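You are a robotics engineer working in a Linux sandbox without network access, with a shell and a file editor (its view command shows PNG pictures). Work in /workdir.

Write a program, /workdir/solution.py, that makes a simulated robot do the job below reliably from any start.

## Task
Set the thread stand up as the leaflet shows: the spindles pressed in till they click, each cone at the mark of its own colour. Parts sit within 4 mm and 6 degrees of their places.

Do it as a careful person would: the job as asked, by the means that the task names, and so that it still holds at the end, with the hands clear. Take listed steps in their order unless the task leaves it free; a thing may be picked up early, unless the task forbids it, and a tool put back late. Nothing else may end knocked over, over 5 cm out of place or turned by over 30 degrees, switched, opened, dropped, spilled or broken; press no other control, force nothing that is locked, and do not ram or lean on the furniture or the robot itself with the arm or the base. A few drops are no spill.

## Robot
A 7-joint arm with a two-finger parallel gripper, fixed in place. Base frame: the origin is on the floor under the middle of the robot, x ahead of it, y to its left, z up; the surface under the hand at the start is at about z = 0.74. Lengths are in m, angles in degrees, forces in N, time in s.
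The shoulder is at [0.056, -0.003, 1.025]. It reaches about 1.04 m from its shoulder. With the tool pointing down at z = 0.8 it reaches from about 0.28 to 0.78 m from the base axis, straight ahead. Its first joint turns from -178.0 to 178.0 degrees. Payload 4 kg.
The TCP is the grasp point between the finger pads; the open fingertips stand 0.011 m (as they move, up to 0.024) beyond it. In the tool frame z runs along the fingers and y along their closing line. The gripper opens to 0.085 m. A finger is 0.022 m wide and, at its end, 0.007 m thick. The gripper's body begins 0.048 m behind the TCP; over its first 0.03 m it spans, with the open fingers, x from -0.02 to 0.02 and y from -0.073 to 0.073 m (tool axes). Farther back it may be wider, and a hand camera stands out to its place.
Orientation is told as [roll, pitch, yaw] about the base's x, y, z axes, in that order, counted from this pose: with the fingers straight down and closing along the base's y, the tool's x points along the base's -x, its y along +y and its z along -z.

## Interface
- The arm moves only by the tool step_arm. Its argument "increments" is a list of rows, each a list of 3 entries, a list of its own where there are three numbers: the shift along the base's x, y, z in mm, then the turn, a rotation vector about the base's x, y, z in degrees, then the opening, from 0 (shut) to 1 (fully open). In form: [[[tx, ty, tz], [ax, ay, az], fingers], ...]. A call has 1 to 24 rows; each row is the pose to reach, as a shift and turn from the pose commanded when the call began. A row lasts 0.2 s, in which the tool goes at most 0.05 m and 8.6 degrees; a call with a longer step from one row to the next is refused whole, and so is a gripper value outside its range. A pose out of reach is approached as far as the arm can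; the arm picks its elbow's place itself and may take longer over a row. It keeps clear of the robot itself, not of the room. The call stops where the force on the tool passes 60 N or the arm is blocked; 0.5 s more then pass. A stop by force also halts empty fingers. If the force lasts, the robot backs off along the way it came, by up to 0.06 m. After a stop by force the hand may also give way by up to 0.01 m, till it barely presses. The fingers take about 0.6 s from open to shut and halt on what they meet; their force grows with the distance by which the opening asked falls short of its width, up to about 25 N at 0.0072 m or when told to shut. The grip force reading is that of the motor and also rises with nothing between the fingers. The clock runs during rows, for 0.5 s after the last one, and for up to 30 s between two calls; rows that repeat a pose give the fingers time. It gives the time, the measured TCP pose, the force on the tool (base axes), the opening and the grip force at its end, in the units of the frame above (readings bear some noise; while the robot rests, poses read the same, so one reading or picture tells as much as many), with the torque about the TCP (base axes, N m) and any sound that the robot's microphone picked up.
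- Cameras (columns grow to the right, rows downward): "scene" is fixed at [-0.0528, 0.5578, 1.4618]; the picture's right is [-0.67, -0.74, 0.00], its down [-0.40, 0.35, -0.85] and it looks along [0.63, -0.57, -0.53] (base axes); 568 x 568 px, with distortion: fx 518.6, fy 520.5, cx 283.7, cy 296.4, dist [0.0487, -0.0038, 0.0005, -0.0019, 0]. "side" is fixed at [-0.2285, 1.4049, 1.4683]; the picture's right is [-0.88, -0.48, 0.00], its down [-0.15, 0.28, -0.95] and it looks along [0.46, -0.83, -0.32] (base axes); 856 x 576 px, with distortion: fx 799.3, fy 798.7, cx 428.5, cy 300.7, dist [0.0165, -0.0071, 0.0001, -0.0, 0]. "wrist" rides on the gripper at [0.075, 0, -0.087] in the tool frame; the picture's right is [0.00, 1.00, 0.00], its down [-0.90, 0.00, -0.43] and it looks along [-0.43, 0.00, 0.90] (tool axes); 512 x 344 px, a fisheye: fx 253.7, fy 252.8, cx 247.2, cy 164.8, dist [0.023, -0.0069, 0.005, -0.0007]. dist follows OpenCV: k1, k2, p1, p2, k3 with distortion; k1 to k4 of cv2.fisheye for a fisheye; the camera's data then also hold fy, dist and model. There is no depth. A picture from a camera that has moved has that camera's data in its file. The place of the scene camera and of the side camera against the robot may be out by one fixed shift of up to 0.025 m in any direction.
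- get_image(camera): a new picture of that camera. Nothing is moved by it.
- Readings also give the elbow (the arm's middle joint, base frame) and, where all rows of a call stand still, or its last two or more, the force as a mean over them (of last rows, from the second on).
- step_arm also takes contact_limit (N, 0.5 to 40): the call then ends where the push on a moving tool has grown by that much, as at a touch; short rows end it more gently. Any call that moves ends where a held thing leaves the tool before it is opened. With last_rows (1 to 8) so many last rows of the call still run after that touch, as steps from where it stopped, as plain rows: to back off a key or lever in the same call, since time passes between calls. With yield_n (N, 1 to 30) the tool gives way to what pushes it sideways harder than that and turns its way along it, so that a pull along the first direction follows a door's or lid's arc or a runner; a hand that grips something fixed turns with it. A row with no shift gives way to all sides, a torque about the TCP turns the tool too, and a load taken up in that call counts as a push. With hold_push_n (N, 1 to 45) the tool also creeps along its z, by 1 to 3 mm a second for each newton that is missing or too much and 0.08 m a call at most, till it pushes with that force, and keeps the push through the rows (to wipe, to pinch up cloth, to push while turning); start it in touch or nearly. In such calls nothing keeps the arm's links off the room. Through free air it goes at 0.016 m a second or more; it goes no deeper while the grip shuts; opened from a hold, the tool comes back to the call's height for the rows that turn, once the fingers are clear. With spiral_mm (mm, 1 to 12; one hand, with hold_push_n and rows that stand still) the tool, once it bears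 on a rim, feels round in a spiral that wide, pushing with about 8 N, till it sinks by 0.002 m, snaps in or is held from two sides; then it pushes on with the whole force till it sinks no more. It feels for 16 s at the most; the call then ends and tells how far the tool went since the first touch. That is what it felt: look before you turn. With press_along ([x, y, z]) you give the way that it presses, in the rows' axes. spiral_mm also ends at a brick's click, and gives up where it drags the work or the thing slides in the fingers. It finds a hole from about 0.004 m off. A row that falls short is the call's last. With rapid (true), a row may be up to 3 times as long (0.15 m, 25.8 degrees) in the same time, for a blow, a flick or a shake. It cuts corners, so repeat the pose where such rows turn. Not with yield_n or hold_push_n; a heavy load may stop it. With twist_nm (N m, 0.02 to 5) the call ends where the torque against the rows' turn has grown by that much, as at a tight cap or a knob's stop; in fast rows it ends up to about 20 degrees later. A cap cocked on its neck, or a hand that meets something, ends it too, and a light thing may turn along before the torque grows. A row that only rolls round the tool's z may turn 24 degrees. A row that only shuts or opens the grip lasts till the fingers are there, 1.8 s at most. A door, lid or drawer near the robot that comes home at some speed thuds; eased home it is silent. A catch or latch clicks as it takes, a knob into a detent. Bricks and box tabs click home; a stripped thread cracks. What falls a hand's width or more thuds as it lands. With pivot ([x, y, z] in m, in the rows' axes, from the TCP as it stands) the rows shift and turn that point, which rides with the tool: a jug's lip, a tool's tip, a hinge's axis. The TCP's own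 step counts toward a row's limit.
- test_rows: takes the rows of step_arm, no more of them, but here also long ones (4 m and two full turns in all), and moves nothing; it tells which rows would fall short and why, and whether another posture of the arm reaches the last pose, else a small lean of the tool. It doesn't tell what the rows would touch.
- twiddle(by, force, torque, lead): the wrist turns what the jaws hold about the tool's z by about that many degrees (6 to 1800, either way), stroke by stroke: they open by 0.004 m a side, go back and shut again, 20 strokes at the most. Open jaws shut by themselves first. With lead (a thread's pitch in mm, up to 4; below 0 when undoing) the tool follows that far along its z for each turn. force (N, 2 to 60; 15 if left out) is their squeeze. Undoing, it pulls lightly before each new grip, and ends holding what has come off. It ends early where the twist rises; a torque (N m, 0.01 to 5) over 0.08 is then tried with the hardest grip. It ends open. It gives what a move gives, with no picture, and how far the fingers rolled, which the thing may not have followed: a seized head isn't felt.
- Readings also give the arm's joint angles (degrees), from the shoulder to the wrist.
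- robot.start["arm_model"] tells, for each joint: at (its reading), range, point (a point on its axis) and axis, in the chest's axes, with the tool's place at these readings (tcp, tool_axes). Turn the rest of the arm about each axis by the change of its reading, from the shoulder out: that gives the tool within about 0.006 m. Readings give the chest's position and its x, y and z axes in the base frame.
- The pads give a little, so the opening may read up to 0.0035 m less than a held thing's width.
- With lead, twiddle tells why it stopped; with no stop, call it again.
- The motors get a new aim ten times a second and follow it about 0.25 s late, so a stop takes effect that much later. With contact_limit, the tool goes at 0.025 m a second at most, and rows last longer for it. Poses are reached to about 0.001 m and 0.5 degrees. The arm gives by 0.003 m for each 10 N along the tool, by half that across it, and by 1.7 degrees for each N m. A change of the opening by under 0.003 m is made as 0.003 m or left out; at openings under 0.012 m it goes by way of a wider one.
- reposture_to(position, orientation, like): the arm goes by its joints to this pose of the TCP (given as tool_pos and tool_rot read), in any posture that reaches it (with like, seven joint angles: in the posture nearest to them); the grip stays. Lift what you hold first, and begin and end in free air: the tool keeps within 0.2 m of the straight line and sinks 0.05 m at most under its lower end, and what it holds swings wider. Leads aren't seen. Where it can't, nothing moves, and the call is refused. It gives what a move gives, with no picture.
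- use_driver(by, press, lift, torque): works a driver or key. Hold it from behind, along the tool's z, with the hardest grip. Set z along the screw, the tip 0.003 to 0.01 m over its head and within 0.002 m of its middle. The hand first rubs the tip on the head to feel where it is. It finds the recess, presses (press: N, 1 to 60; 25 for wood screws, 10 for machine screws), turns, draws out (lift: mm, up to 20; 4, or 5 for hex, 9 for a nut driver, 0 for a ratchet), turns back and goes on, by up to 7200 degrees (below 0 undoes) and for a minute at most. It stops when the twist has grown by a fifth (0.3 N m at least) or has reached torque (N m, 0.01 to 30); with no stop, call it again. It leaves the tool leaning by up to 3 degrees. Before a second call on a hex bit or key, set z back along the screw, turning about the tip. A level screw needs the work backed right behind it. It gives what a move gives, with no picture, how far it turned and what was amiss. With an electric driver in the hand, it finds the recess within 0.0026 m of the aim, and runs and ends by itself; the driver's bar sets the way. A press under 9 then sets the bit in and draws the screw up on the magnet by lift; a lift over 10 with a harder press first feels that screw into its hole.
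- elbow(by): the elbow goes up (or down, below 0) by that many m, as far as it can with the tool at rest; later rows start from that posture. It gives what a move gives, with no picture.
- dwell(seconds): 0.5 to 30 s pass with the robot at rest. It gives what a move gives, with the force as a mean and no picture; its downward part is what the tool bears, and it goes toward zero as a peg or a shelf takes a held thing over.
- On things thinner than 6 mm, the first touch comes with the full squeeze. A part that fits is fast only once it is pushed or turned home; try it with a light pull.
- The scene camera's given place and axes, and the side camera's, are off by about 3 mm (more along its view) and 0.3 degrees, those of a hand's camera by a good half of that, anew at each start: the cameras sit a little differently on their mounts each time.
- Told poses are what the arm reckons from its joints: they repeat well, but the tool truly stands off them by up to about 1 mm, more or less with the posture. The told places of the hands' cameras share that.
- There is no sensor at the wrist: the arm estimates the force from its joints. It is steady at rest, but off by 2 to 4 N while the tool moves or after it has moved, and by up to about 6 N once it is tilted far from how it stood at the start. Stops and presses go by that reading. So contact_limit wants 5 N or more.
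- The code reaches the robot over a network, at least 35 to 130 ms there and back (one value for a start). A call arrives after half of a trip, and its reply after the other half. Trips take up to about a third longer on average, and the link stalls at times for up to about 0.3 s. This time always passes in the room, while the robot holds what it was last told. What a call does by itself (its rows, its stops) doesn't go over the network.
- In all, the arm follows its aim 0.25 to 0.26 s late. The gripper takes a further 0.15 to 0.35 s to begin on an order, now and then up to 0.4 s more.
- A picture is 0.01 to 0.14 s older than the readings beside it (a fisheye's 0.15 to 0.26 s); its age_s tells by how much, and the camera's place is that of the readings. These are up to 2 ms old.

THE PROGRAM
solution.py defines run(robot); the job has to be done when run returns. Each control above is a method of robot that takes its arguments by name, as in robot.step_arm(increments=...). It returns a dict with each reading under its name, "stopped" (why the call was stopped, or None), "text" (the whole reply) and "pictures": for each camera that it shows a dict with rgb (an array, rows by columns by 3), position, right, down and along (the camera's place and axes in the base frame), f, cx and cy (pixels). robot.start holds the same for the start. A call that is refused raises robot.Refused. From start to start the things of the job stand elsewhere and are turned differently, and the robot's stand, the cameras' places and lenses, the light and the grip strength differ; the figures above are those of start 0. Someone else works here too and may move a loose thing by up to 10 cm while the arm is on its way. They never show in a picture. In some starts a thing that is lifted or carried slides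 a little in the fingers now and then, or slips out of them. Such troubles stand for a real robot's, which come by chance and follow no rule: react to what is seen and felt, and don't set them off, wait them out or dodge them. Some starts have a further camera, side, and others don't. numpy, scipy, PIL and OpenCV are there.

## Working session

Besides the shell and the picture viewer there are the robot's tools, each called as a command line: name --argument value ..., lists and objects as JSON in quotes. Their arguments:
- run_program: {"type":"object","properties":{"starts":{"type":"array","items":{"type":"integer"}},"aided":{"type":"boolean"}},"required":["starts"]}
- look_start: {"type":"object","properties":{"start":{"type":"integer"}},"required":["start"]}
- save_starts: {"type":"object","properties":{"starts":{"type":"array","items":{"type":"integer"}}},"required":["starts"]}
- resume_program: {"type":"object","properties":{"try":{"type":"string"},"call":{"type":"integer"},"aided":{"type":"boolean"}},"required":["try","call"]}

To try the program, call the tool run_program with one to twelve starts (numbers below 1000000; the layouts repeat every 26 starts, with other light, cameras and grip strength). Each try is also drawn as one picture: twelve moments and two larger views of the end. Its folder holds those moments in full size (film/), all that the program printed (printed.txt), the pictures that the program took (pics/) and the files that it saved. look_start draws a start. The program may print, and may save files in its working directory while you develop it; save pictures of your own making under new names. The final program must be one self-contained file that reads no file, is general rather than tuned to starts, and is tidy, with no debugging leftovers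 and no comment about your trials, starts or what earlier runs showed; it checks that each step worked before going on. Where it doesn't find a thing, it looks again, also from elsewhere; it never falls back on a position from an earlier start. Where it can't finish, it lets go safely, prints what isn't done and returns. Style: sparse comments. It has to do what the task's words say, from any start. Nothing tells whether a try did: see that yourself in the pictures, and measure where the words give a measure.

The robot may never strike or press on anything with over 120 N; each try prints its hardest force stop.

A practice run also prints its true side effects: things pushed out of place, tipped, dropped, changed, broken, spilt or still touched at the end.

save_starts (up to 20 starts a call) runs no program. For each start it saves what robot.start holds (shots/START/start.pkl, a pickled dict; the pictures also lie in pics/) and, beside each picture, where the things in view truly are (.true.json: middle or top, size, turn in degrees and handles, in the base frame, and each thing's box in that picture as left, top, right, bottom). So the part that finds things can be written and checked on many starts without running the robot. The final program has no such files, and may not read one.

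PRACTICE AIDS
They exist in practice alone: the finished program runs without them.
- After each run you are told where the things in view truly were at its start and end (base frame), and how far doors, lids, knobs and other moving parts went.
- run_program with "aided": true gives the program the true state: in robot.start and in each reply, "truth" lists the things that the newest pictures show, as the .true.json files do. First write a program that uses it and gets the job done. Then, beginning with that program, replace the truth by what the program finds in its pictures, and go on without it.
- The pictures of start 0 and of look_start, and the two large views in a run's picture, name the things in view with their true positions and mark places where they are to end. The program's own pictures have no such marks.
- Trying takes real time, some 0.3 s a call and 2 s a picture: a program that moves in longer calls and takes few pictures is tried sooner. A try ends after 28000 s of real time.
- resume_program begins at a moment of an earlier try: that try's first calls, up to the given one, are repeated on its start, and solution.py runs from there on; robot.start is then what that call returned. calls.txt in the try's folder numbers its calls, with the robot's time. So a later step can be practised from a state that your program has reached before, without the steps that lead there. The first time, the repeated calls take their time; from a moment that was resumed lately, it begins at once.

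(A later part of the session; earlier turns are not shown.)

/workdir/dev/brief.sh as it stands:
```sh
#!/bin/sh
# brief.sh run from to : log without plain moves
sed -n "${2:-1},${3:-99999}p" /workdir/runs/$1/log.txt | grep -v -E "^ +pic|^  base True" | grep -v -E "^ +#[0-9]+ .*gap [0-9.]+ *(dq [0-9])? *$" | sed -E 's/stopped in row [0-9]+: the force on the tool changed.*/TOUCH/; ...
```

run_program --starts '[11,13,16,19,21]' --aided true

```text
start 11: the program ran to its end; ended at 433 s after 229 calls; force stops 0; side effects: none; picture: runs/015_start11/film.png
truly, at the start (base frame, m): guide mast middle [0.69, -0.351, 0.871], turned -97.0 degrees; thread guide middle [0.595, -0.4, 0.758], turned -97.0 degrees; felt pad middle [0.547, 0.37, 0.758], turned -102.0 degrees; cone holder middle [0.531, 0.48, 0.762], turned 109.0 degrees; teal thread cone middle [0.716, 0.252, 0.8], turned -102.0 degrees; felt pad middle [0.53, 0.291, 0.758], turned -102.0 degrees; cone holder middle [0.617, 0.478, 0.762], turned -13.0 degrees; pink thread cone middle [0.699, 0.174, 0.8], turned -102.0 degrees; felt pad middle [0.514, 0.213, 0.758], turned -102.0 degrees; cone holder middle [0.602, 0.194, 0.768], turned -102.0 degrees; yellow thread cone middle [0.733, 0.33, 0.8], turned -102.0 degrees; spool spindle middle [0.532, -0.322, 0.793], turned -97.0 degrees; spool spindle middle [0.524, -0.391, 0.793], turned -97.0 degrees; spool spindle middle [0.516, -0.461, 0.793], turned -97.0 degrees; cone tray middle [0.633, 0.27, 0.752], turned -102.0 degrees
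truly, at the end (base frame, m): guide mast middle [0.69, -0.351, 0.871], turned -97.0 degrees; thread guide middle [0.595, -0.4, 0.758], turned -97.0 degrees; felt pad middle [0.547, 0.37, 0.758], turned -102.0 degrees; cone holder middle [0.531, 0.48, 0.762], turned 109.0 degrees; teal thread cone middle [0.716, 0.252, 0.8], turned -102.0 degrees; felt pad middle [0.53, 0.291, 0.758], turned -102.0 degrees; cone holder middle [0.617, 0.478, 0.762], turned -13.0 degrees; pink thread cone middle [0.699, 0.174, 0.8], turned -102.0 degrees; felt pad middle [0.514, 0.213, 0.758], turned -102.0 degrees; cone holder middle [0.602, 0.194, 0.768], turned -102.0 degrees; yellow thread cone middle [0.733, 0.33, 0.8], turned -102.0 degrees; spool spindle middle [0.665, -0.017, 0.764], turned -32.0 degrees; spool spindle middle [0.614, 0.05, 0.793], turned -47.0 degrees; spool spindle middle [0.614, -0.05, 0.793], turned -59.0 degrees; spindle tray middle [0.623, -0.403, 0.76], turned -97.0 degrees; thread stand base middle [0.628, -0.05, 0.763], turned -90.0 degrees
Trying again: the spindle slipped from the fingers.
Trying again: the spindle is not where it was seen.
Trying again: the spindle cannot be gripped where it is.
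Trying again: there is no way to the spindle.
Trying again: there is no way to the spindle.
Trying again: there is no way to the spindle.
Trying again: there is no way to the spindle.
Trying again: there is no way to the spindle.
Trying again: there is no way to the spindle.
Trying again: there is no way to the spindle.
Trying again: there is no way to the spindle.
Giving up: there is no way to the spindle.
Not done: spindle at the yellow mark, pad at the yellow mark, pad at the pink mark, pad at the teal mark, holder at the yellow mark, holder at the pink mark, holder at the teal mark, cone at the yellow mark, cone at the pink mark, cone at the teal mark, mast, guide.
t 432.7 pics 70 cpu 139 {'testdrop': 1, 'search': 3, 'press': 2}

start 13: the program ran to its end; ended at 1100 s after 734 calls; force stops 0; side effects: none; picture: runs/015_start13/film.png
truly, at the start (base frame, m): guide mast middle [0.677, -0.392, 0.871], turned -83.0 degrees; thread guide middle [0.597, -0.462, 0.758], turned -83.0 degrees; felt pad middle [0.547, 0.319, 0.758], turned -102.0 degrees; cone holder middle [0.513, 0.412, 0.762], turned -37.0 degrees; teal thread cone middle [0.716, 0.202, 0.8], turned -102.0 degrees; felt pad middle [0.53, 0.241, 0.758], turned -102.0 degrees; cone holder middle [0.649, 0.298, 0.768], turned 58.0 degrees; pink thread cone middle [0.699, 0.123, 0.8], turned -102.0 degrees; felt pad middle [0.514, 0.163, 0.758], turned -102.0 degrees; cone holder middle [0.395, 0.085, 0.762], turned -15.0 degrees; yellow thread cone middle [0.733, 0.28, 0.8], turned -102.0 degrees; spool spindle middle [0.517, -0.401, 0.793], turned -83.0 degrees; spool spindle middle [0.525, -0.47, 0.793], turned -83.0 degrees; spool spindle middle [0.534, -0.54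, 0.793], turned -83.0 degrees; cone tray middle [0.633, 0.219, 0.752], turned -102.0 degrees
truly, at the end (base frame, m): guide mast middle [0.671, -0.1, 0.885], turned 0.0 degrees; thread guide middle [0.64, -0.1, 1.003], turned -90.0 degrees; felt pad middle [0.614, 0.0, 0.763], turned -65.0 degrees; cone holder middle [0.614, -0.1, 0.788], turned -17.0 degrees; teal thread cone middle [0.614, 0.0, 0.82], turned -112.0 degrees; felt pad middle [0.614, -0.101, 0.763], turned -150.0 degrees; cone holder middle [0.614, 0.0, 0.788], turned -42.0 degrees; pink thread cone middle [0.614, -0.1, 0.82], turned -127.0 degrees; felt pad middle [0.614, -0.2, 0.763], turned -153.0 degrees; cone holder middle [0.615, -0.2, 0.788], turned -55.0 degrees; yellow thread cone middle [0.614, -0.2, 0.82], turned -152.0 degrees; spool spindle middle [0.614, -0.2, 0.793], turned -29.0 degrees; spool spindle middle [0.614, 0.0, 0.793], turned -33.0 degrees; spool spindle middle [0.614, -0.1, 0.793], turned -53.0 degrees; thread stand base middle [0.628, -0.1, 0.763], turned -90.0 degrees
Trying again: the spindle slipped from the fingers.
Trying again: the pad slipped from the fingers.
Trying again: the pad slipped from the fingers.
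Trying again: the pad slipped from the fingers.
Trying again: the holder slipped from the fingers.
Trying again: the holder is not where it was seen.
Trying again: the yellow cone slipped from the fingers.
Trying again: the yellow cone slipped from the fingers.
Trying again: the mast slipped from the fingers.
Trying again: the guide slipped from the fingers.
The thread stand is set up.
t 1100.4 pics 229 cpu 157 {'testdrop': 6, 'search': 10, 'press': 1, 'spiral': 1, 'park': 2}

start 16: the program ran to its end; ended at 481 s after 246 calls; force stops 0; side effects: cone mast is still touched; picture: runs/015_start16/film.png
truly, at the start (base frame, m): guide mast middle [0.657, -0.299, 0.871], turned -79.0 degrees; thread guide middle [0.581, -0.375, 0.758], turned -79.0 degrees; felt pad middle [0.547, 0.37, 0.758], turned -102.0 degrees; cone holder middle [0.562, 0.464, 0.762], turned 97.0 degrees; teal thread cone middle [0.716, 0.252, 0.8], turned -102.0 degrees; felt pad middle [0.53, 0.291, 0.758], turned -102.0 degrees; cone holder middle [0.67, 0.472, 0.762], turned 101.0 degrees; pink thread cone middle [0.699, 0.174, 0.8], turned -102.0 degrees; felt pad middle [0.514, 0.213, 0.758], turned -102.0 degrees; cone holder middle [0.512, 0.053, 0.762], turned -10.0 degrees; yellow thread cone middle [0.733, 0.33, 0.8], turned -102.0 degrees; spool spindle middle [0.498, -0.319, 0.793], turned -79.0 degrees; spool spindle middle [0.511, -0.388, 0.793], turned -79.0 degrees; spool spindle middle [0.524, -0.457, 0.793], turned -79.0 degrees
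truly, at the end (base frame, m): guide mast middle [0.701, -0.322, 0.871], turned -87.0 degrees; thread guide middle [0.612, -0.385, 0.758], turned -87.0 degrees; felt pad middle [0.547, 0.37, 0.758], turned -102.0 degrees; cone holder middle [0.562, 0.464, 0.762], turned 97.0 degrees; teal thread cone middle [0.716, 0.252, 0.8], turned -102.0 degrees; felt pad middle [0.53, 0.291, 0.758], turned -102.0 degrees; cone holder middle [0.67, 0.472, 0.762], turned 101.0 degrees; pink thread cone middle [0.699, 0.174, 0.8], turned -102.0 degrees; felt pad middle [0.514, 0.213, 0.758], turned -102.0 degrees; cone holder middle [0.512, 0.053, 0.762], turned -10.0 degrees; yellow thread cone middle [0.733, 0.33, 0.8], turned -102.0 degrees; spool spindle middle [0.614, 0.05, 0.793], turned -40.0 degrees; spool spindle middle [0.622, -0.035, 0.764], turned -64.0 degrees; spool spindle middle [0.614, -0.05, 0.793], turned -39.0 degrees; spindle tray middle [0.642, -0.384, 0.76], turned -88.0 degrees; leaflet middle [0.877, -0.043, 0.873], turned -91.0 degrees
Trying again: the spindle at the pink mark does not sit right.
Trying again: there is no way to the spindle.
Trying again: the spindle is not where it was seen.
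Trying again: the spindle cannot be gripped where it is.
Trying again: there is no way to the spindle.
Trying again: there is no way to the spindle.
Trying again: the spindle is not where it was seen.
Trying again: the spindle cannot be gripped where it is.
Trying again: the spindle cannot be gripped where it is.
Trying again: the fingers missed the spindle.
Trying again: there is no way to the spindle.
Giving up: there is no way to the spindle.
Not done: spindle at the yellow mark, pad at the yellow mark, pad at the pink mark, pad at the teal mark, holder at the yellow mark, holder at the pink mark, holder at the teal mark, cone at the yellow mark, cone at the pink mark, cone at the teal mark, mast, guide.
t 480.7 pics 73 cpu 150 {'spiral': 1, 'testdrop': 1, 'search': 6}

start 19: the program ran to its end; ended at 599 s after 338 calls; force stops 0; side effects: none; picture: runs/015_start19/film.png
truly, at the start (base frame, m): guide mast middle [0.662, -0.409, 0.871], turned -81.0 degrees; thread guide middle [0.584, -0.482, 0.758], turned -81.0 degrees; felt pad middle [0.547, 0.27, 0.758], turned -102.0 degrees; cone holder middle [0.555, 0.382, 0.762], turned -24.0 degrees; teal thread cone middle [0.716, 0.152, 0.8], turned -102.0 degrees; felt pad middle [0.53, 0.191, 0.758], turned -102.0 degrees; cone holder middle [0.618, 0.173, 0.768], turned -102.0 degrees; pink thread cone middle [0.709, 0.065, 0.8], turned 135.0 degrees; felt pad middle [0.514, 0.113, 0.758], turned -102.0 degrees; cone holder middle [0.484, -0.043, 0.762], turned 18.0 degrees; yellow thread cone middle [0.733, 0.23, 0.8], turned -102.0 degrees; spool spindle middle [0.502, -0.424, 0.793], turned -81.0 degrees; spool spindle middle [0.513, -0.493, 0.793], turned -81.0 degrees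; spool spindle middle [0.524, -0.562, 0.793], turned -81.0 degrees; thread stand base middle [0.628, -0.15, 0.763], turned -90.0 degrees
truly, at the end (base frame, m): guide mast middle [0.654, -0.623, 0.871], turned -90.0 degrees; thread guide middle [0.569, -0.675, 0.758], turned -89.0 degrees; felt pad middle [0.547, 0.27, 0.758], turned -102.0 degrees; cone holder middle [0.555, 0.382, 0.762], turned -24.0 degrees; teal thread cone middle [0.716, 0.152, 0.8], turned -102.0 degrees; felt pad middle [0.53, 0.191, 0.758], turned -102.0 degrees; cone holder middle [0.618, 0.173, 0.768], turned -102.0 degrees; pink thread cone middle [0.709, 0.065, 0.8], turned 135.0 degrees; felt pad middle [0.514, 0.113, 0.758], turned -102.0 degrees; cone holder middle [0.484, -0.043, 0.762], turned 18.0 degrees; yellow thread cone middle [0.733, 0.23, 0.8], turned -102.0 degrees; spool spindle middle [0.475, -0.149, 0.744], turned -20.0 degrees; spool spindle middle [0.45, -0.315, 0.793], turned -23.0 degrees; spool spindle middle [0.49, -0.406, 0.793], turned -18.0 degrees; thread stand base middle [0.503, -0.401, 0.763], turned -66.0 degrees
Trying again: the spindle at the teal mark does not sit right.
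Trying again: the spindle cannot be gripped where it is.
Trying again: the spindle is not where it was seen.
Trying again: the spindle is not where it was seen.
Trying again: the spindle is not where it was seen.
Trying again: the spindle is not where it was seen.
Trying again: the spindle is not where it was seen.
Trying again: the spindle is not where it was seen.
Trying again: the spindle is not where it was seen.
Trying again: the spindle is not where it was seen.
Giving up: the spindle slipped from the fingers.
Not done: spindle at the yellow mark, pad at the yellow mark, pad at the pink mark, pad at the teal mark, holder at the yellow mark, holder at the pink mark, holder at the teal mark, cone at the yellow mark, cone at the pink mark, cone at the teal mark, mast, guide.
t 598.9 pics 125 cpu 188 {'search': 11, 'testdrop': 1, 'spiral': 1, 'park': 1}

start 21: the program ran to its end; ended at 343 s after 176 calls; force stops 11, the hardest at 88 N; side effects: none; picture: runs/015_start21/film.png
truly, at the start (base frame, m): guide mast middle [0.665, -0.366, 0.871], turned -77.0 degrees; thread guide middle [0.592, -0.443, 0.758], turned -77.0 degrees; felt pad middle [0.547, 0.319, 0.758], turned -102.0 degrees; cone holder middle [0.626, 0.437, 0.762], turned -55.0 degrees; teal thread cone middle [0.716, 0.202, 0.8], turned -102.0 degrees; felt pad middle [0.53, 0.241, 0.758], turned -102.0 degrees; cone holder middle [0.635, 0.324, 0.768], turned 32.0 degrees; pink thread cone middle [0.699, 0.123, 0.8], turned -102.0 degrees; felt pad middle [0.514, 0.163, 0.758], turned -102.0 degrees; cone holder middle [0.563, 0.136, 0.768], turned -85.0 degrees; yellow thread cone middle [0.733, 0.28, 0.8], turned -102.0 degrees; spool spindle middle [0.506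, -0.391, 0.793], turned -77.0 degrees; spool spindle middle [0.522, -0.459, 0.793], turned -77.0 degrees; spool spindle middle [0.537, -0.527, 0.793], turned -77.0 degrees
truly, at the end (base frame, m): guide mast middle [0.688, -0.363, 0.871], turned -81.0 degrees; thread guide middle [0.61, -0.436, 0.758], turned -80.0 degrees; felt pad middle [0.547, 0.319, 0.758], turned -102.0 degrees; cone holder middle [0.626, 0.437, 0.762], turned -55.0 degrees; teal thread cone middle [0.716, 0.202, 0.8], turned -102.0 degrees; felt pad middle [0.53, 0.241, 0.758], turned -102.0 degrees; cone holder middle [0.635, 0.324, 0.768], turned 32.0 degrees; pink thread cone middle [0.699, 0.123, 0.8], turned -102.0 degrees; felt pad middle [0.514, 0.163, 0.758], turned -102.0 degrees; cone holder middle [0.563, 0.136, 0.768], turned -85.0 degrees; yellow thread cone middle [0.733, 0.28, 0.8], turned -102.0 degrees; spool spindle middle [0.614, 0.0, 0.793], turned -37.0 degrees; spool spindle middle [0.614, -0.1, 0.793], turned -47.0 degrees; spool spindle middle [0.618, -0.256, 0.787], turned -55.0 degrees; spindle tray middle [0.639, -0.432, 0.76], turned -81.0 degrees; leaflet middle [0.876, -0.1, 0.873], turned -90.0 degrees
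Trying again: the spindle slipped from the fingers.
Trying again: there is no way to the spindle.
Trying again: there is no way to the spindle.
Trying again: there is no way to the spindle.
Trying again: there is no way to the spindle.
Trying again: there is no way to the spindle.
Trying again: there is no way to the spindle.
Trying again: there is no way to the spindle.
Trying again: there is no way to the spindle.
Trying again: there is no way to the spindle.
Trying again: there is no way to the spindle.
Giving up: there is no way to the spindle.
Not done: spindle at the yellow mark, pad at the yellow mark, pad at the pink mark, pad at the teal mark, holder at the yellow mark, holder at the pink mark, holder at the teal mark, cone at the yellow mark, cone at the pink mark, cone at the teal mark, mast, guide.
t 342.8 pics 39 cpu 90 {'testdrop': 1, 'search': 1}
```

```bash
cd /workdir; for r in 11 21; do echo "##### $r"; a=$(grep -n "TEST DROP" runs/015_start$r/log.txt | head -1 | cut -d: -f1); dev/brief.sh 015_start$r $((a-8)) $((a+260)) | head -70; done
```

```text
##### 11
 #49 t140 step 533.5,-322.2,827.0 r 0,-15,-10 F 0,-1,1 gap 30.4 cl8   
 track spindle proof 0.34 by 0.32,0.22,0.50 at 533.2,-322.2,793.6 tilt 0.4 ERR 1.2,-0.2,0.6 tt 0 
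 load True sup 0.41 fm 0.9,-0.3,-0.1 at 532.5,-322.5,845.1 tilt 0.4 ERR 0.5,-0.5,1.1 tt 0 foot 532.2,-322.5,798.1
!! TEST DROP spindle 610.5,-122.5,873.1
 load True sup 0.50 fm -1.0,-0.8,0.6 at 610.9,-123.1,838.7 tilt 1.4 ERR 0.9,-0.1,31.7 tt 0 foot 612.0,-123.0,791.7
 #58 t149 repo 617.3,10.7,867.9 r 0,-15,26 F 2,2,0 gap 0.0   the held thing left the tool; the commanded pose is now the measured o dq 3
 load False sup 0.50 fm -1.0,-0.8,0.6 at 618.2,3.5,833.4 tilt 1.1 ERR -46.8,20.5,69.4 tt 90 foot 619.0,3.7,786.4
!! SETBACK the spindle slipped from the fingers call 61
== search spindle call 62
 detect spindle at 662.1,-16.6,764.7 tilt 90.4 head 58 ERR -2.9,0.4,0.7 tt 90
== mount spindle ('spindle', 2) try 1 t 160.8 call 69
 plan spindle lean 15 h 0.08 at 524.1,-391.7,791.2 tilt 0.3 ERR 0.1,-0.7,-1.8 tt 0
 track spindle proof 0.34 by 0.34,0.34 at 524.5,-391.6,793.8 tilt 0.4 ERR 0.5,-0.6,0.8 tt 0 
 #76 t179 step 523.6,-391.5,829.0 r 0,-15,-20 F 1,-1,2 gap 29.7 cl8   
 track spindle proof 0.33 by 0.34,0.35,0.30 at 524.6,-391.8,793.6 tilt 0.4 ERR 0.6,-0.8,0.6 tt 0 
 load True sup 0.37 fm 2.0,-0.4,-0.2 at 524.4,-392.3,845.4 tilt 0.9 ERR 0.4,-0.3,0.4 tt 0 foot 523.7,-392.1,798.4
 load True sup 0.69 fm 1.3,-0.3,-0.1 at 613.6,49.4,833.0 tilt 0.3 ERR 0.6,0.4,0.0 tt 1 foot 613.8,49.5,786.0
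 load True sup 0.64 fm 2.2,-0.4,-0.3 at 612.8,49.7,813.7 tilt 0.8 ERR -0.2,-0.3,-0.3 tt 0 foot 612.3,49.3,766.7
 sink from entry 613.6,49.9,760.8
 #88 t191 step 613.2,49.8,840.2 r 0,-16,30 F 1,-1,1 gap 8.8 cl6  TOUCH
 #89 t192 step 613.2,49.7,830.0 r 0,-16,30 F 0,-1,2 gap 8.8 cl6  TOUCH
 #90 t193 step 613.9,50.0,829.8 r 0,-17,30 F -2,-2,13 gap 8.8 cl20   
 sink True short 0.3
 track spindle proof 0.58 by 0.58,0.61 at 614.4,50.1,794.2 tilt 0.3 ERR 0.4,0.1,0.2 tt 0 
 press
 #98 t203 step 615.1,50.1,865.0 r 0,-0,30 F 0,-2,2 gap 0.0 cl6  TOUCH
 #99 t206 step 615.5,50.2,863.7 r 0,-0,30 F -4,-2,19 gap 0.0 {'hold_push_n': 20} {'heard': 'snap'}  
 track spindle proof 0.49 by 0.48,0.52 at 613.5,49.0,793.9 tilt 0.3 ERR -0.5,-1.0,0.9 tt 0 
 done Seat(kind='spindle', slot=2) True clicked True
== mount spindle ('spindle', 1) try 1 t 209.4 call 104
 plan spindle lean 15 h 0.08 at 515.9,-461.6,790.2 tilt 0.0 ERR 0.9,-0.6,-2.8 tt 0
 track spindle proof 0.32 by 0.32,0.32 at 514.1,-461.0,795.2 tilt 0.1 ERR -0.9,0.0,2.2 tt 0 
 #111 t219 step 512.9,-460.9,829.5 r 0,-15,-20 F 0,-1,1 gap 29.9 cl8   
 track spindle proof 0.32 by 0.29,0.29,0.43 at 513.6,-460.5,795.5 tilt 0.1 ERR -1.4,0.5,2.5 tt 0 
 load True sup 0.46 fm -1.3,-0.4,0.9 at 514.0,-461.4,846.5 tilt 1.0 ERR -1.0,0.6,2.5 tt 0 foot 514.8,-461.7,799.5
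 load True sup 0.37 fm -0.1,-0.7,1.7 at 613.6,-50.8,832.1 tilt 0.6 ERR -1.4,-0.8,1.1 tt 1 foot 613.2,-51.2,785.1
 load True sup 0.33 fm 0.1,-0.7,1.5 at 613.6,-51.1,813.7 tilt 0.4 ERR -1.4,-1.1,1.7 tt 0 foot 613.3,-51.1,766.7
 sink from entry 613.5,-50.7,760.7
 #121 t229 step 612.9,-50.2,831.5 r 0,-15,20 F -0,-1,2 gap 8.8 cl6  TOUCH
 #122 t230 step 614.1,-50.4,831.0 r 0,-15,20 F -3,0,14 gap 8.8 cl20   
 sink True short 1.5
 track spindle proof 0.26 by 0.29,0.25 at 615.5,-49.7,792.8 tilt 0.1 ERR 1.5,0.3,-1.2 tt 0 
 press
 #130 t240 step 616.1,-49.3,864.8 r 0,-0,20 F 1,-1,2 gap 0.0 cl6  TOUCH
 #131 t242 step 617.1,-49.3,863.7 r -0,-0,20 F -3,-0,19 gap 0.0 {'hold_push_n': 20} {'heard': 'snap'}  
 track spindle proof 0.26 by 0.29,0.25 at 614.6,-50.6,792.9 tilt 0.3 ERR 0.6,-0.6,-0.1 tt 0 
 done Seat(kind='spindle', slot=1) True clicked True
== mount spindle ('spindle', 0) try 2 t 246.4 call 136
 plan spindle lean 65 h 0.068 at 662.1,-16.6,764.7 tilt 90.4 head 58 ERR -2.9,0.4,0.7 tt 90
 go failed 712.9,-10.9,862.4 room 50
 go failed 712.9,-10.9,837.4 room 40
 track spindle proof 0.14 by 0.05,0.35 at 667.2,-14.7,753.2 tilt 94.2 head 57 ERR 2.2,2.3,-10.8 tt 90 LOST
!! SETBACK the spindle is not where it was seen call 142
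== search spindle call 143
 detect spindle None
 detect spindle None
 detect spindle None
 detect spindle at 701.0,-367.6,791.5 tilt 0.1 ERR 87.0,-317.6,-1.5 tt 0
== mount spindle ('spindle', 0) try 3 t 320.0 call 174
!! SETBACK the spindle cannot be gripped where it is call 175
== search spindle call 176
 go failed 701.0,-367.6,950.0 room 4
 go failed 677.3,-306.3,942.8 room 0
 detect spindle at 699.3,-352.3,793.3 tilt 0.2 ERR 85.3,-302.3,0.3 tt 0
== mount spindle ('spindle', 0) try 4 t 341.1 call 183
 plan spindle lean 50 h 0.08 at 699.3,-352.3,793.3 tilt 0.2 ERR 85.3,-302.3,0.3 tt 0
 go failed 697.8,-352.2,877.6 room 9
!! SETBACK there is no way to the spindle call 187
== mount spindle ('spindle', 0) try 5 t 358.6 call 188
 plan spindle lean 50 h 0.08 at 699.3,-352.3,793.3 tilt 0.2 ERR 85.3,-302.3,0.3 tt 0
##### 21
 track spindle proof 0.38 by 0.33,0.36,0.47 at 536.4,-529.9,792.4 tilt 0.3 ERR -0.6,-1.9,-0.6 tt 0 
 load True sup 0.58 fm 1.3,-0.7,0.2 at 536.3,-530.2,844.3 tilt 0.6 ERR -0.7,-1.2,-0.7 tt 0 foot 535.8,-530.3,797.3
!! TEST DROP spindle 616.9,-257.6,907.8
 #104 t208 step 617.1,-257.8,907.6 r 0,-16,-4 F -2,-1,0 gap 12.9  {'heard': 'thud'}  
 load False sup 0.58 fm 1.3,-0.7,0.2 at 618.1,-258.3,872.2 tilt 0.2 ERR 0.1,-2.3,85.2 tt 0 foot 618.2,-258.3,825.2
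!! SETBACK the spindle slipped from the fingers call 107
== search spindle call 108
 detect spindle at 674.1,-384.2,792.8 tilt 0.0 ERR 56.1,-128.2,5.8 tt 0
== mount spindle ('spindle', 0) try 2 t 221.5 call 115
 plan spindle lean 50 h 0.08 at 674.1,-384.2,792.8 tilt 0.0 ERR 56.1,-128.2,5.8 tt 0
 #124 t247 repo 686.4,-393.3,993.5 r 10,-52,-79 F -1,2,1 gap 31.1   the force on the tool passed its limit at 84 N (the readings are from  dq 10
 go failed 673.6,-382.8,877.0 room 3
!! SETBACK there is no way to the spindle call 124
== mount spindle ('spindle', 0) try 3 t 248.9 call 125
 plan spindle lean 50 h 0.08 at 674.1,-384.2,792.8 tilt 0.0 ERR 56.1,-128.2,5.8 tt 0
 go failed 602.1,-375.3,902.0 room 24
 #128 t255 repo 686.9,-391.4,993.5 r 9,-52,-78 F 0,2,3 gap 30.3   the force on the tool passed its limit at 88 N (the readings are from  dq 10
 go failed 673.6,-382.8,877.0 room 3
!! SETBACK there is no way to the spindle call 128
== mount spindle ('spindle', 0) try 4 t 256.3 call 129
 plan spindle lean 50 h 0.08 at 674.1,-384.2,792.8 tilt 0.0 ERR 56.1,-128.2,5.8 tt 0
 go failed 602.1,-375.3,902.0 room 24
 #132 t262 repo 688.7,-392.9,993.4 r 9,-52,-78 F 1,2,2 gap 28.9   the force on the tool passed its limit at 77 N (the readings are from  dq 9
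 go failed 673.6,-382.8,877.0 room 3
!! SETBACK there is no way to the spindle call 132
== mount spindle ('spindle', 0) try 5 t 263.6 call 133
 plan spindle lean 50 h 0.08 at 674.1,-384.2,792.8 tilt 0.0 ERR 56.1,-128.2,5.8 tt 0
 go failed 602.1,-375.3,902.0 room 24
 #136 t270 repo 687.5,-391.3,993.5 r 9,-52,-78 F 0,2,4 gap 29.2   the force on the tool passed its limit at 81 N (the readings are from  dq 10
 go failed 673.6,-382.8,877.0 room 3
!! SETBACK there is no way to the spindle call 136
== mount spindle ('spindle', 0) try 6 t 270.9 call 137
 plan spindle lean 50 h 0.08 at 674.1,-384.2,792.8 tilt 0.0 ERR 56.1,-128.2,5.8 tt 0
 go failed 602.1,-375.3,902.0 room 24
 #140 t277 repo 687.5,-392.3,993.9 r 9,-52,-78 F 0,3,2 gap 29.2   the force on the tool passed its limit at 81 N (the readings are from  dq 10
 go failed 673.6,-382.8,877.0 room 3
!! SETBACK there is no way to the spindle call 140
== mount spindle ('spindle', 0) try 7 t 278.4 call 141
 plan spindle lean 50 h 0.08 at 674.1,-384.2,792.8 tilt 0.0 ERR 56.1,-128.2,5.8 tt 0
 #149 t293 repo 685.7,-393.1,994.0 r 10,-52,-78 F -2,2,1 gap 28.9   the force on the tool passed its limit at 70 N (the readings are from  dq 10
 go failed 673.6,-382.8,877.0 room 3
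!! SETBACK there is no way to the spindle call 149
== mount spindle ('spindle', 0) try 8 t 294.8 call 150
 plan spindle lean 50 h 0.08 at 674.1,-384.2,792.8 tilt 0.0 ERR 56.1,-128.2,5.8 tt 0
 #158 t310 repo 686.3,-392.4,993.8 r 10,-52,-78 F -2,4,3 gap 29.2   the force on the tool passed its limit at 83 N (the readings are from  dq 9
 go failed 673.6,-382.8,877.0 room 3
!! SETBACK there is no way to the spindle call 158
== mount spindle ('spindle', 0) try 9 t 311.2 call 159
 plan spindle lean 50 h 0.08 at 674.1,-384.2,792.8 tilt 0.0 ERR 56.1,-128.2,5.8 tt 0
 go failed 602.1,-375.3,902.0 room 24
 #162 t317 repo 686.6,-392.4,994.0 r 9,-52,-77 F 0,2,2 gap 29.2   the force on the tool passed its limit at 76 N (the readings are from  dq 11
 go failed 673.6,-382.8,877.0 room 3
!! SETBACK there is no way to the spindle call 162
== mount spindle ('spindle', 0) try 10 t 318.6 call 163
 plan spindle lean 50 h 0.08 at 674.1,-384.2,792.8 tilt 0.0 ERR 56.1,-128.2,5.8 tt 0
 go failed 602.1,-375.3,902.0 room 24
 #166 t325 repo 686.8,-391.2,992.9 r 9,-52,-78 F -0,3,-0 gap 29.2   the force on the tool passed its limit at 86 N (the readings are from  dq 10
 go failed 673.6,-382.8,877.0 room 3
!! SETBACK there is no way to the spindle call 166
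== mount spindle ('spindle', 0) try 11 t 325.9 call 167
 plan spindle lean 50 h 0.08 at 674.1,-384.2,792.8 tilt 0.0 ERR 56.1,-128.2,5.8 tt 0
 go failed 602.1,-375.3,902.0 room 24
 #170 t332 repo 688.8,-393.6,994.1 r 10,-53,-78 F -0,4,1 gap 28.9   the force on the tool passed its limit at 81 N (the readings are from  dq 9
 go failed 673.6,-382.8,877.0 room 3
!! SETBACK there is no way to the spindle call 170
== mount spindle ('spindle', 0) try 12 t 333.8 call 171
 plan spindle lean 50 h 0.08 at 674.1,-384.2,792.8 tilt 0.0 ERR 56.1,-128.2,5.8 tt 0
 go failed 602.1,-375.3,902.0 room 24
 #174 t340 repo 686.3,-392.5,993.5 r 10,-52,-78 F -1,2,2 gap 29.2   the force on the tool passed its limit at 82 N (the readings are from  dq 10
 go failed 673.6,-382.8,877.0 room 3
```

```bash
cd /workdir && echo "#### 16"; a=$(grep -n "SETBACK" runs/015_start16/log.txt | head -1 | cut -d: -f1); dev/brief.sh 015_start16 $((a-42)) $((a+200)) | grep -v "go failed" | head -64; echo "#### 19"; a=$(grep -n "SETBACK" runs/015_start19/log.txt | head -1 | cut -d: -f1); dev/brief.sh 015_start19 $((a-42)) $((a+110)) | grep -v "go failed"| head -40
```

```text
#### 16
 track spindle proof 0.38 by 0.37,0.39 at 509.5,-386.8,792.0 tilt 0.2 ERR -1.5,1.2,-1.0 tt 0 
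 #69 t171 step 509.0,-386.3,826.6 r 0,-15,-20 F 0,2,-1 gap 30.4 cl8   
 track spindle proof 0.39 by 0.34,0.39,0.40 at 508.9,-386.5,793.6 tilt 0.3 ERR -2.1,1.5,0.6 tt 0 
 load True sup 0.55 fm 0.3,-0.1,0.5 at 508.9,-386.2,845.0 tilt 0.2 ERR -2.1,0.8,-0.0 tt 0 foot 508.7,-386.3,798.0
!! TEST DROP spindle 600.5,-176.6,869.8
 load True sup 0.54 fm -1.7,0.8,-0.3 at 601.1,-176.6,837.9 tilt 1.1 ERR -1.9,0.4,30.9 tt 0 foot 602.0,-176.2,790.9
 load True sup 0.06 fm -1.7,0.8,-0.3 at 613.7,-46.5,835.3 tilt 1.3 ERR 5.7,13.5,30.3 tt 21 foot 614.6,-45.9,788.3
 load True sup 0.07 fm -1.7,0.8,-0.3 at 621.4,-46.0,825.9 tilt 1.8 ERR 8.4,13.0,22.9 tt 27 foot 622.9,-46.1,778.9
 sink from entry 612.5,-48.6,759.9
 #83 t185 step 613.5,-50.0,825.6 r 0,-14,20 F -1,1,-0 gap 8.8 cl6  TOUCH
 #84 t186 step 612.7,-50.2,817.6 r 0,-14,20 F 1,2,-2 gap 8.8 cl20   
 sink True short -7.6
 track spindle proof 0.09 by 0.15,0.07 at 611.4,-47.2,792.4 tilt 0.5 ERR -10.6,-12.2,28.4 tt 90 LOST
 track spindle proof 0.15 by 0.25,0.11 at 612.6,-40.6,790.4 tilt 0.2 ERR -9.4,-5.6,26.4 tt 90 LOST
 track spindle proof 0.07 by 0.07,0.06 at 612.7,-50.7,791.0 tilt 0.6 ERR -9.3,-15.7,27.0 tt 90 LOST
 track spindle proof 0.07 by 0.09,0.07 at 613.0,-39.3,790.7 tilt 4.4 ERR -9.0,-4.3,26.7 tt 90 LOST
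!! SETBACK the spindle at the pink mark does not sit right call 92
== search spindle call 93
 detect spindle at 665.3,-311.6,793.9 tilt 0.1 ERR 141.3,145.4,0.9 tt 0
== mount spindle ('spindle', 1) try 1 t 201.0 call 100
 plan spindle lean 15 h 0.08 at 522.0,-455.8,791.7 tilt 0.1 ERR -2.0,1.2,-1.3 tt 0
 track spindle proof 0.34 by 0.35,0.34 at 524.0,-456.0,791.5 tilt 0.2 ERR 0.0,1.0,-1.5 tt 0 
 #107 t216 step 523.4,-456.2,826.1 r -0,-15,-20 F -0,1,-1 gap 30.0 cl8   
 track spindle proof 0.36 by 0.34,0.34,0.44 at 523.5,-455.6,792.6 tilt 0.4 ERR -0.5,1.4,-0.4 tt 0 
 load True sup 0.51 fm 0.9,0.1,-0.1 at 522.7,-455.7,844.0 tilt 0.7 ERR -1.3,1.3,-0.0 tt 0 foot 522.2,-455.7,797.0
 load True sup 0.48 fm 0.6,0.9,-0.0 at 612.5,-48.2,831.5 tilt 0.3 ERR -1.5,0.8,-0.5 tt 0 foot 612.5,-48.0,784.5
 load True sup 0.56 fm 0.7,1.4,-0.3 at 612.5,-48.1,813.2 tilt 0.4 ERR -1.5,0.9,0.2 tt 0 foot 612.3,-47.8,766.2
 sink from entry 612.5,-48.6,759.9
 #119 t229 step 613.2,-48.5,838.0 r -1,-16,20 F -0,-0,-3 gap 8.8 cl6  TOUCH
 #120 t230 step 613.4,-48.9,827.9 r -1,-16,20 F 0,1,1 gap 8.8 cl6  TOUCH
 #121 t231 step 613.5,-49.0,826.9 r -0,-16,20 F -6,2,11 gap 8.8 cl20 {'heard': 'snap'}  
 sink True short 0.1
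 track spindle proof 0.44 by 0.52,0.41 at 611.9,-49.3,793.5 tilt 0.1 ERR -2.1,0.7,0.5 tt 0 
 done Seat(kind='spindle', slot=1) True clicked True
== mount spindle ('spindle', 0) try 2 t 235.7 call 126
 plan spindle lean 50 h 0.08 at 665.3,-311.6,793.9 tilt 0.1 ERR 51.3,-261.6,0.9 tt 0
!! SETBACK there is no way to the spindle call 133
== mount spindle ('spindle', 0) try 3 t 250.5 call 134
 plan spindle lean 50 h 0.08 at 665.3,-311.6,793.9 tilt 0.1 ERR 51.3,-261.6,0.9 tt 0
 track spindle proof 0.10 by 0.00,0.21 at 671.6,-309.4,795.5 tilt 0.2 ERR 57.6,-259.4,2.5 tt 0 LOST
!! SETBACK the spindle is not where it was seen call 145
== search spindle call 146
 detect spindle at 638.6,-22.3,762.7 tilt 84.9 head 24 ERR 16.6,12.7,-1.3 tt 90
== mount spindle ('spindle', 0) try 4 t 288.1 call 156
!! SETBACK the spindle cannot be gripped where it is call 157
== search spindle call 158
 detect spindle at 689.2,-345.8,794.7 tilt 0.2 ERR 75.2,-295.8,1.7 tt 0
== mount spindle ('spindle', 0) try 5 t 310.6 call 165
 plan spindle lean 40 h 0.08 at 689.2,-345.8,794.7 tilt 0.2 ERR 75.2,-295.8,1.7 tt 0
!! SETBACK there is no way to the spindle call 166
== mount spindle ('spindle', 0) try 6 t 321.0 call 167
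 plan spindle lean 40 h 0.08 at 689.2,-345.8,794.7 tilt 0.2 ERR 75.2,-295.8,1.7 tt 0
!! SETBACK there is no way to the spindle call 168
== mount spindle ('spindle', 0) try 7 t 325.2 call 169
 plan spindle lean 25 h 0.08 at 689.2,-345.8,794.7 tilt 0.2 ERR 75.2,-295.8,1.7 tt 0
 track spindle proof 0.09 by 0.09,0.10 at 689.0,-347.7,794.9 tilt 0.7 ERR 75.0,-297.7,1.9 tt 0 LOST
!! SETBACK the spindle is not where it was seen call 178
== search spindle call 179
 detect spindle at 638.0,-23.9,763.9 tilt 85.1 head 23 ERR 16.0,11.1,-0.1 tt 90
== mount spindle ('spindle', 0) try 8 t 351.3 call 186
!! SETBACK the spindle cannot be gripped where it is call 187
== search spindle call 188
 detect spindle at 621.7,-36.1,768.4 tilt 85.1 head 23 ERR -0.3,-1.1,4.4 tt 90
== mount spindle ('spindle', 0) try 9 t 371.2 call 195
#### 19
 #44 t130 step 503.9,-424.4,825.1 r 0,-15,-20 F -0,-0,0 gap 29.9 cl8   
 track spindle proof 0.37 by 0.38,0.36,0.37 at 503.5,-424.1,792.0 tilt 0.5 ERR 1.5,-0.1,-1.0 tt 0 
 load True sup 0.39 fm 1.0,0.6,-0.9 at 503.8,-424.3,844.3 tilt 0.6 ERR 0.8,-0.3,-0.7 tt 0 foot 503.4,-424.0,797.3
!! TEST DROP spindle 601.6,-210.5,869.7
 load True sup 0.51 fm -1.4,-0.6,-1.0 at 602.9,-209.8,837.3 tilt 1.5 ERR 0.9,0.2,30.3 tt 1 foot 604.1,-210.1,790.3
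 load True sup 0.09 fm -1.4,-0.6,-1.0 at 618.2,-49.8,836.8 tilt 1.9 ERR 8.2,11.2,30.8 tt 17 foot 619.7,-50.2,789.8
 load True sup 0.03 fm -1.4,-0.6,-1.0 at 625.8,-40.9,832.5 tilt 2.5 ERR 11.8,15.1,28.5 tt 25 foot 627.8,-40.6,785.6
 sink from entry 614.7,-48.8,759.2
 #59 t147 step 622.7,-60.1,830.8 r -2,-15,20 F 0,2,0 gap 8.8 cl6  TOUCH
 #60 t148 step 623.0,-60.6,827.3 r -2,-15,20 F 0,1,-0 gap 8.8 cl6  TOUCH
 #61 t149 step 624.6,-60.2,826.7 r -2,-15,20 F -1,2,11 gap 8.8 cl20   
 sink True short 2.0
 track spindle proof 0.05 by 0.04,0.08 at 615.8,-48.5,794.9 tilt 0.3 ERR -35.2,1.5,30.9 tt 90 LOST
 track spindle proof 0.13 by 0.30,0.06 at 627.9,-61.2,792.0 tilt 6.9 ERR -23.1,-11.2,28.0 tt 90 LOST
 track spindle proof 0.06 by 0.11,0.04 at 615.1,-49.8,791.4 tilt 0.1 ERR -35.9,0.2,27.4 tt 90 LOST
 track spindle proof 0.12 by 0.11,0.16 at 623.9,-49.8,790.5 tilt 15.5 head 111 ERR -27.1,0.2,26.5 tt 90 LOST
!! SETBACK the spindle at the teal mark does not sit right call 69
== search spindle call 70
 detect spindle at 652.1,-49.9,762.4 tilt 90.1 head 22 ERR 1.1,0.1,-1.6 tt 90
== mount spindle ('spindle', 2) try 1 t 164.3 call 77
 plan spindle lean 15 h 0.08 at 514.7,-492.6,792.5 tilt 0.5 ERR 1.7,0.4,-0.5 tt 0
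 track spindle proof 0.34 by 0.36,0.34 at 514.6,-493.1,791.4 tilt 0.2 ERR 1.6,-0.1,-1.6 tt 0 
 #84 t183 step 514.2,-492.6,826.1 r 0,-16,-20 F 0,0,0 gap 30.4 cl8   
 track spindle proof 0.37 by 0.36,0.34,0.43 at 514.4,-493.0,792.0 tilt 0.4 ERR 1.4,0.0,-1.0 tt 0 
 load True sup 0.48 fm 1.2,0.3,-0.7 at 513.9,-492.4,843.9 tilt 0.8 ERR -0.1,0.6,-1.1 tt 0 foot 513.4,-492.0,796.9
 load True sup 0.31 fm 0.4,-0.1,-0.5 at 615.2,-49.7,830.9 tilt 0.4 ERR 0.2,0.3,-0.1 tt 1 foot 615.5,-49.6,783.9
 load True sup 0.34 fm 0.4,-0.1,-0.7 at 614.4,-50.2,812.0 tilt 0.2 ERR 0.4,-0.2,0.0 tt 1 foot 614.6,-50.1,765.0
 sink from entry 614.7,-49.7,759.2
 #96 t195 step 614.7,-49.8,827.7 r 0,-16,20 F 0,1,1 gap 8.8 cl6  TOUCH
 #97 t196 step 614.3,-49.7,826.5 r 0,-16,20 F -4,1,13 gap 8.8 cl20 {'heard': 'snap'}  
 sink True short 0.6
 track spindle proof 0.29 by 0.28,0.35 at 615.5,-49.5,791.6 tilt 0.2 ERR 1.5,0.5,-1.4 tt 0 
 done Seat(kind='spindle', slot=2) True clicked True
== mount spindle ('spindle', 1) try 1 t 200.8 call 102
 plan spindle lean 15 h 0.08 at 525.0,-563.3,793.1 tilt 0.1 ERR 1.0,-1.3,0.1 tt 0
 track spindle proof 0.24 by 0.24,0.24 at 525.1,-561.9,791.4 tilt 0.3 ERR 1.1,0.1,-1.6 tt 0 
 #111 t212 step 524.0,-561.4,825.9 r 0,-15,-30 F 1,-0,0 gap 30.4 cl8   
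 track spindle proof 0.28 by 0.23,0.25,0.40 at 524.3,-560.8,793.2 tilt 0.4 ERR 0.3,1.2,0.2 tt 0 
 load True sup 0.43 fm 0.3,0.5,0.5 at 524.8,-560.7,844.4 tilt 0.2 ERR -0.2,0.3,0.4 tt 0 foot 524.8,-560.6,797.4
 load True sup 0.47 fm -0.1,0.2,0.4 at 615.2,-149.3,830.9 tilt 0.4 ERR 0.2,0.7,-0.1 tt 0 foot 615.5,-149.4,783.9
```

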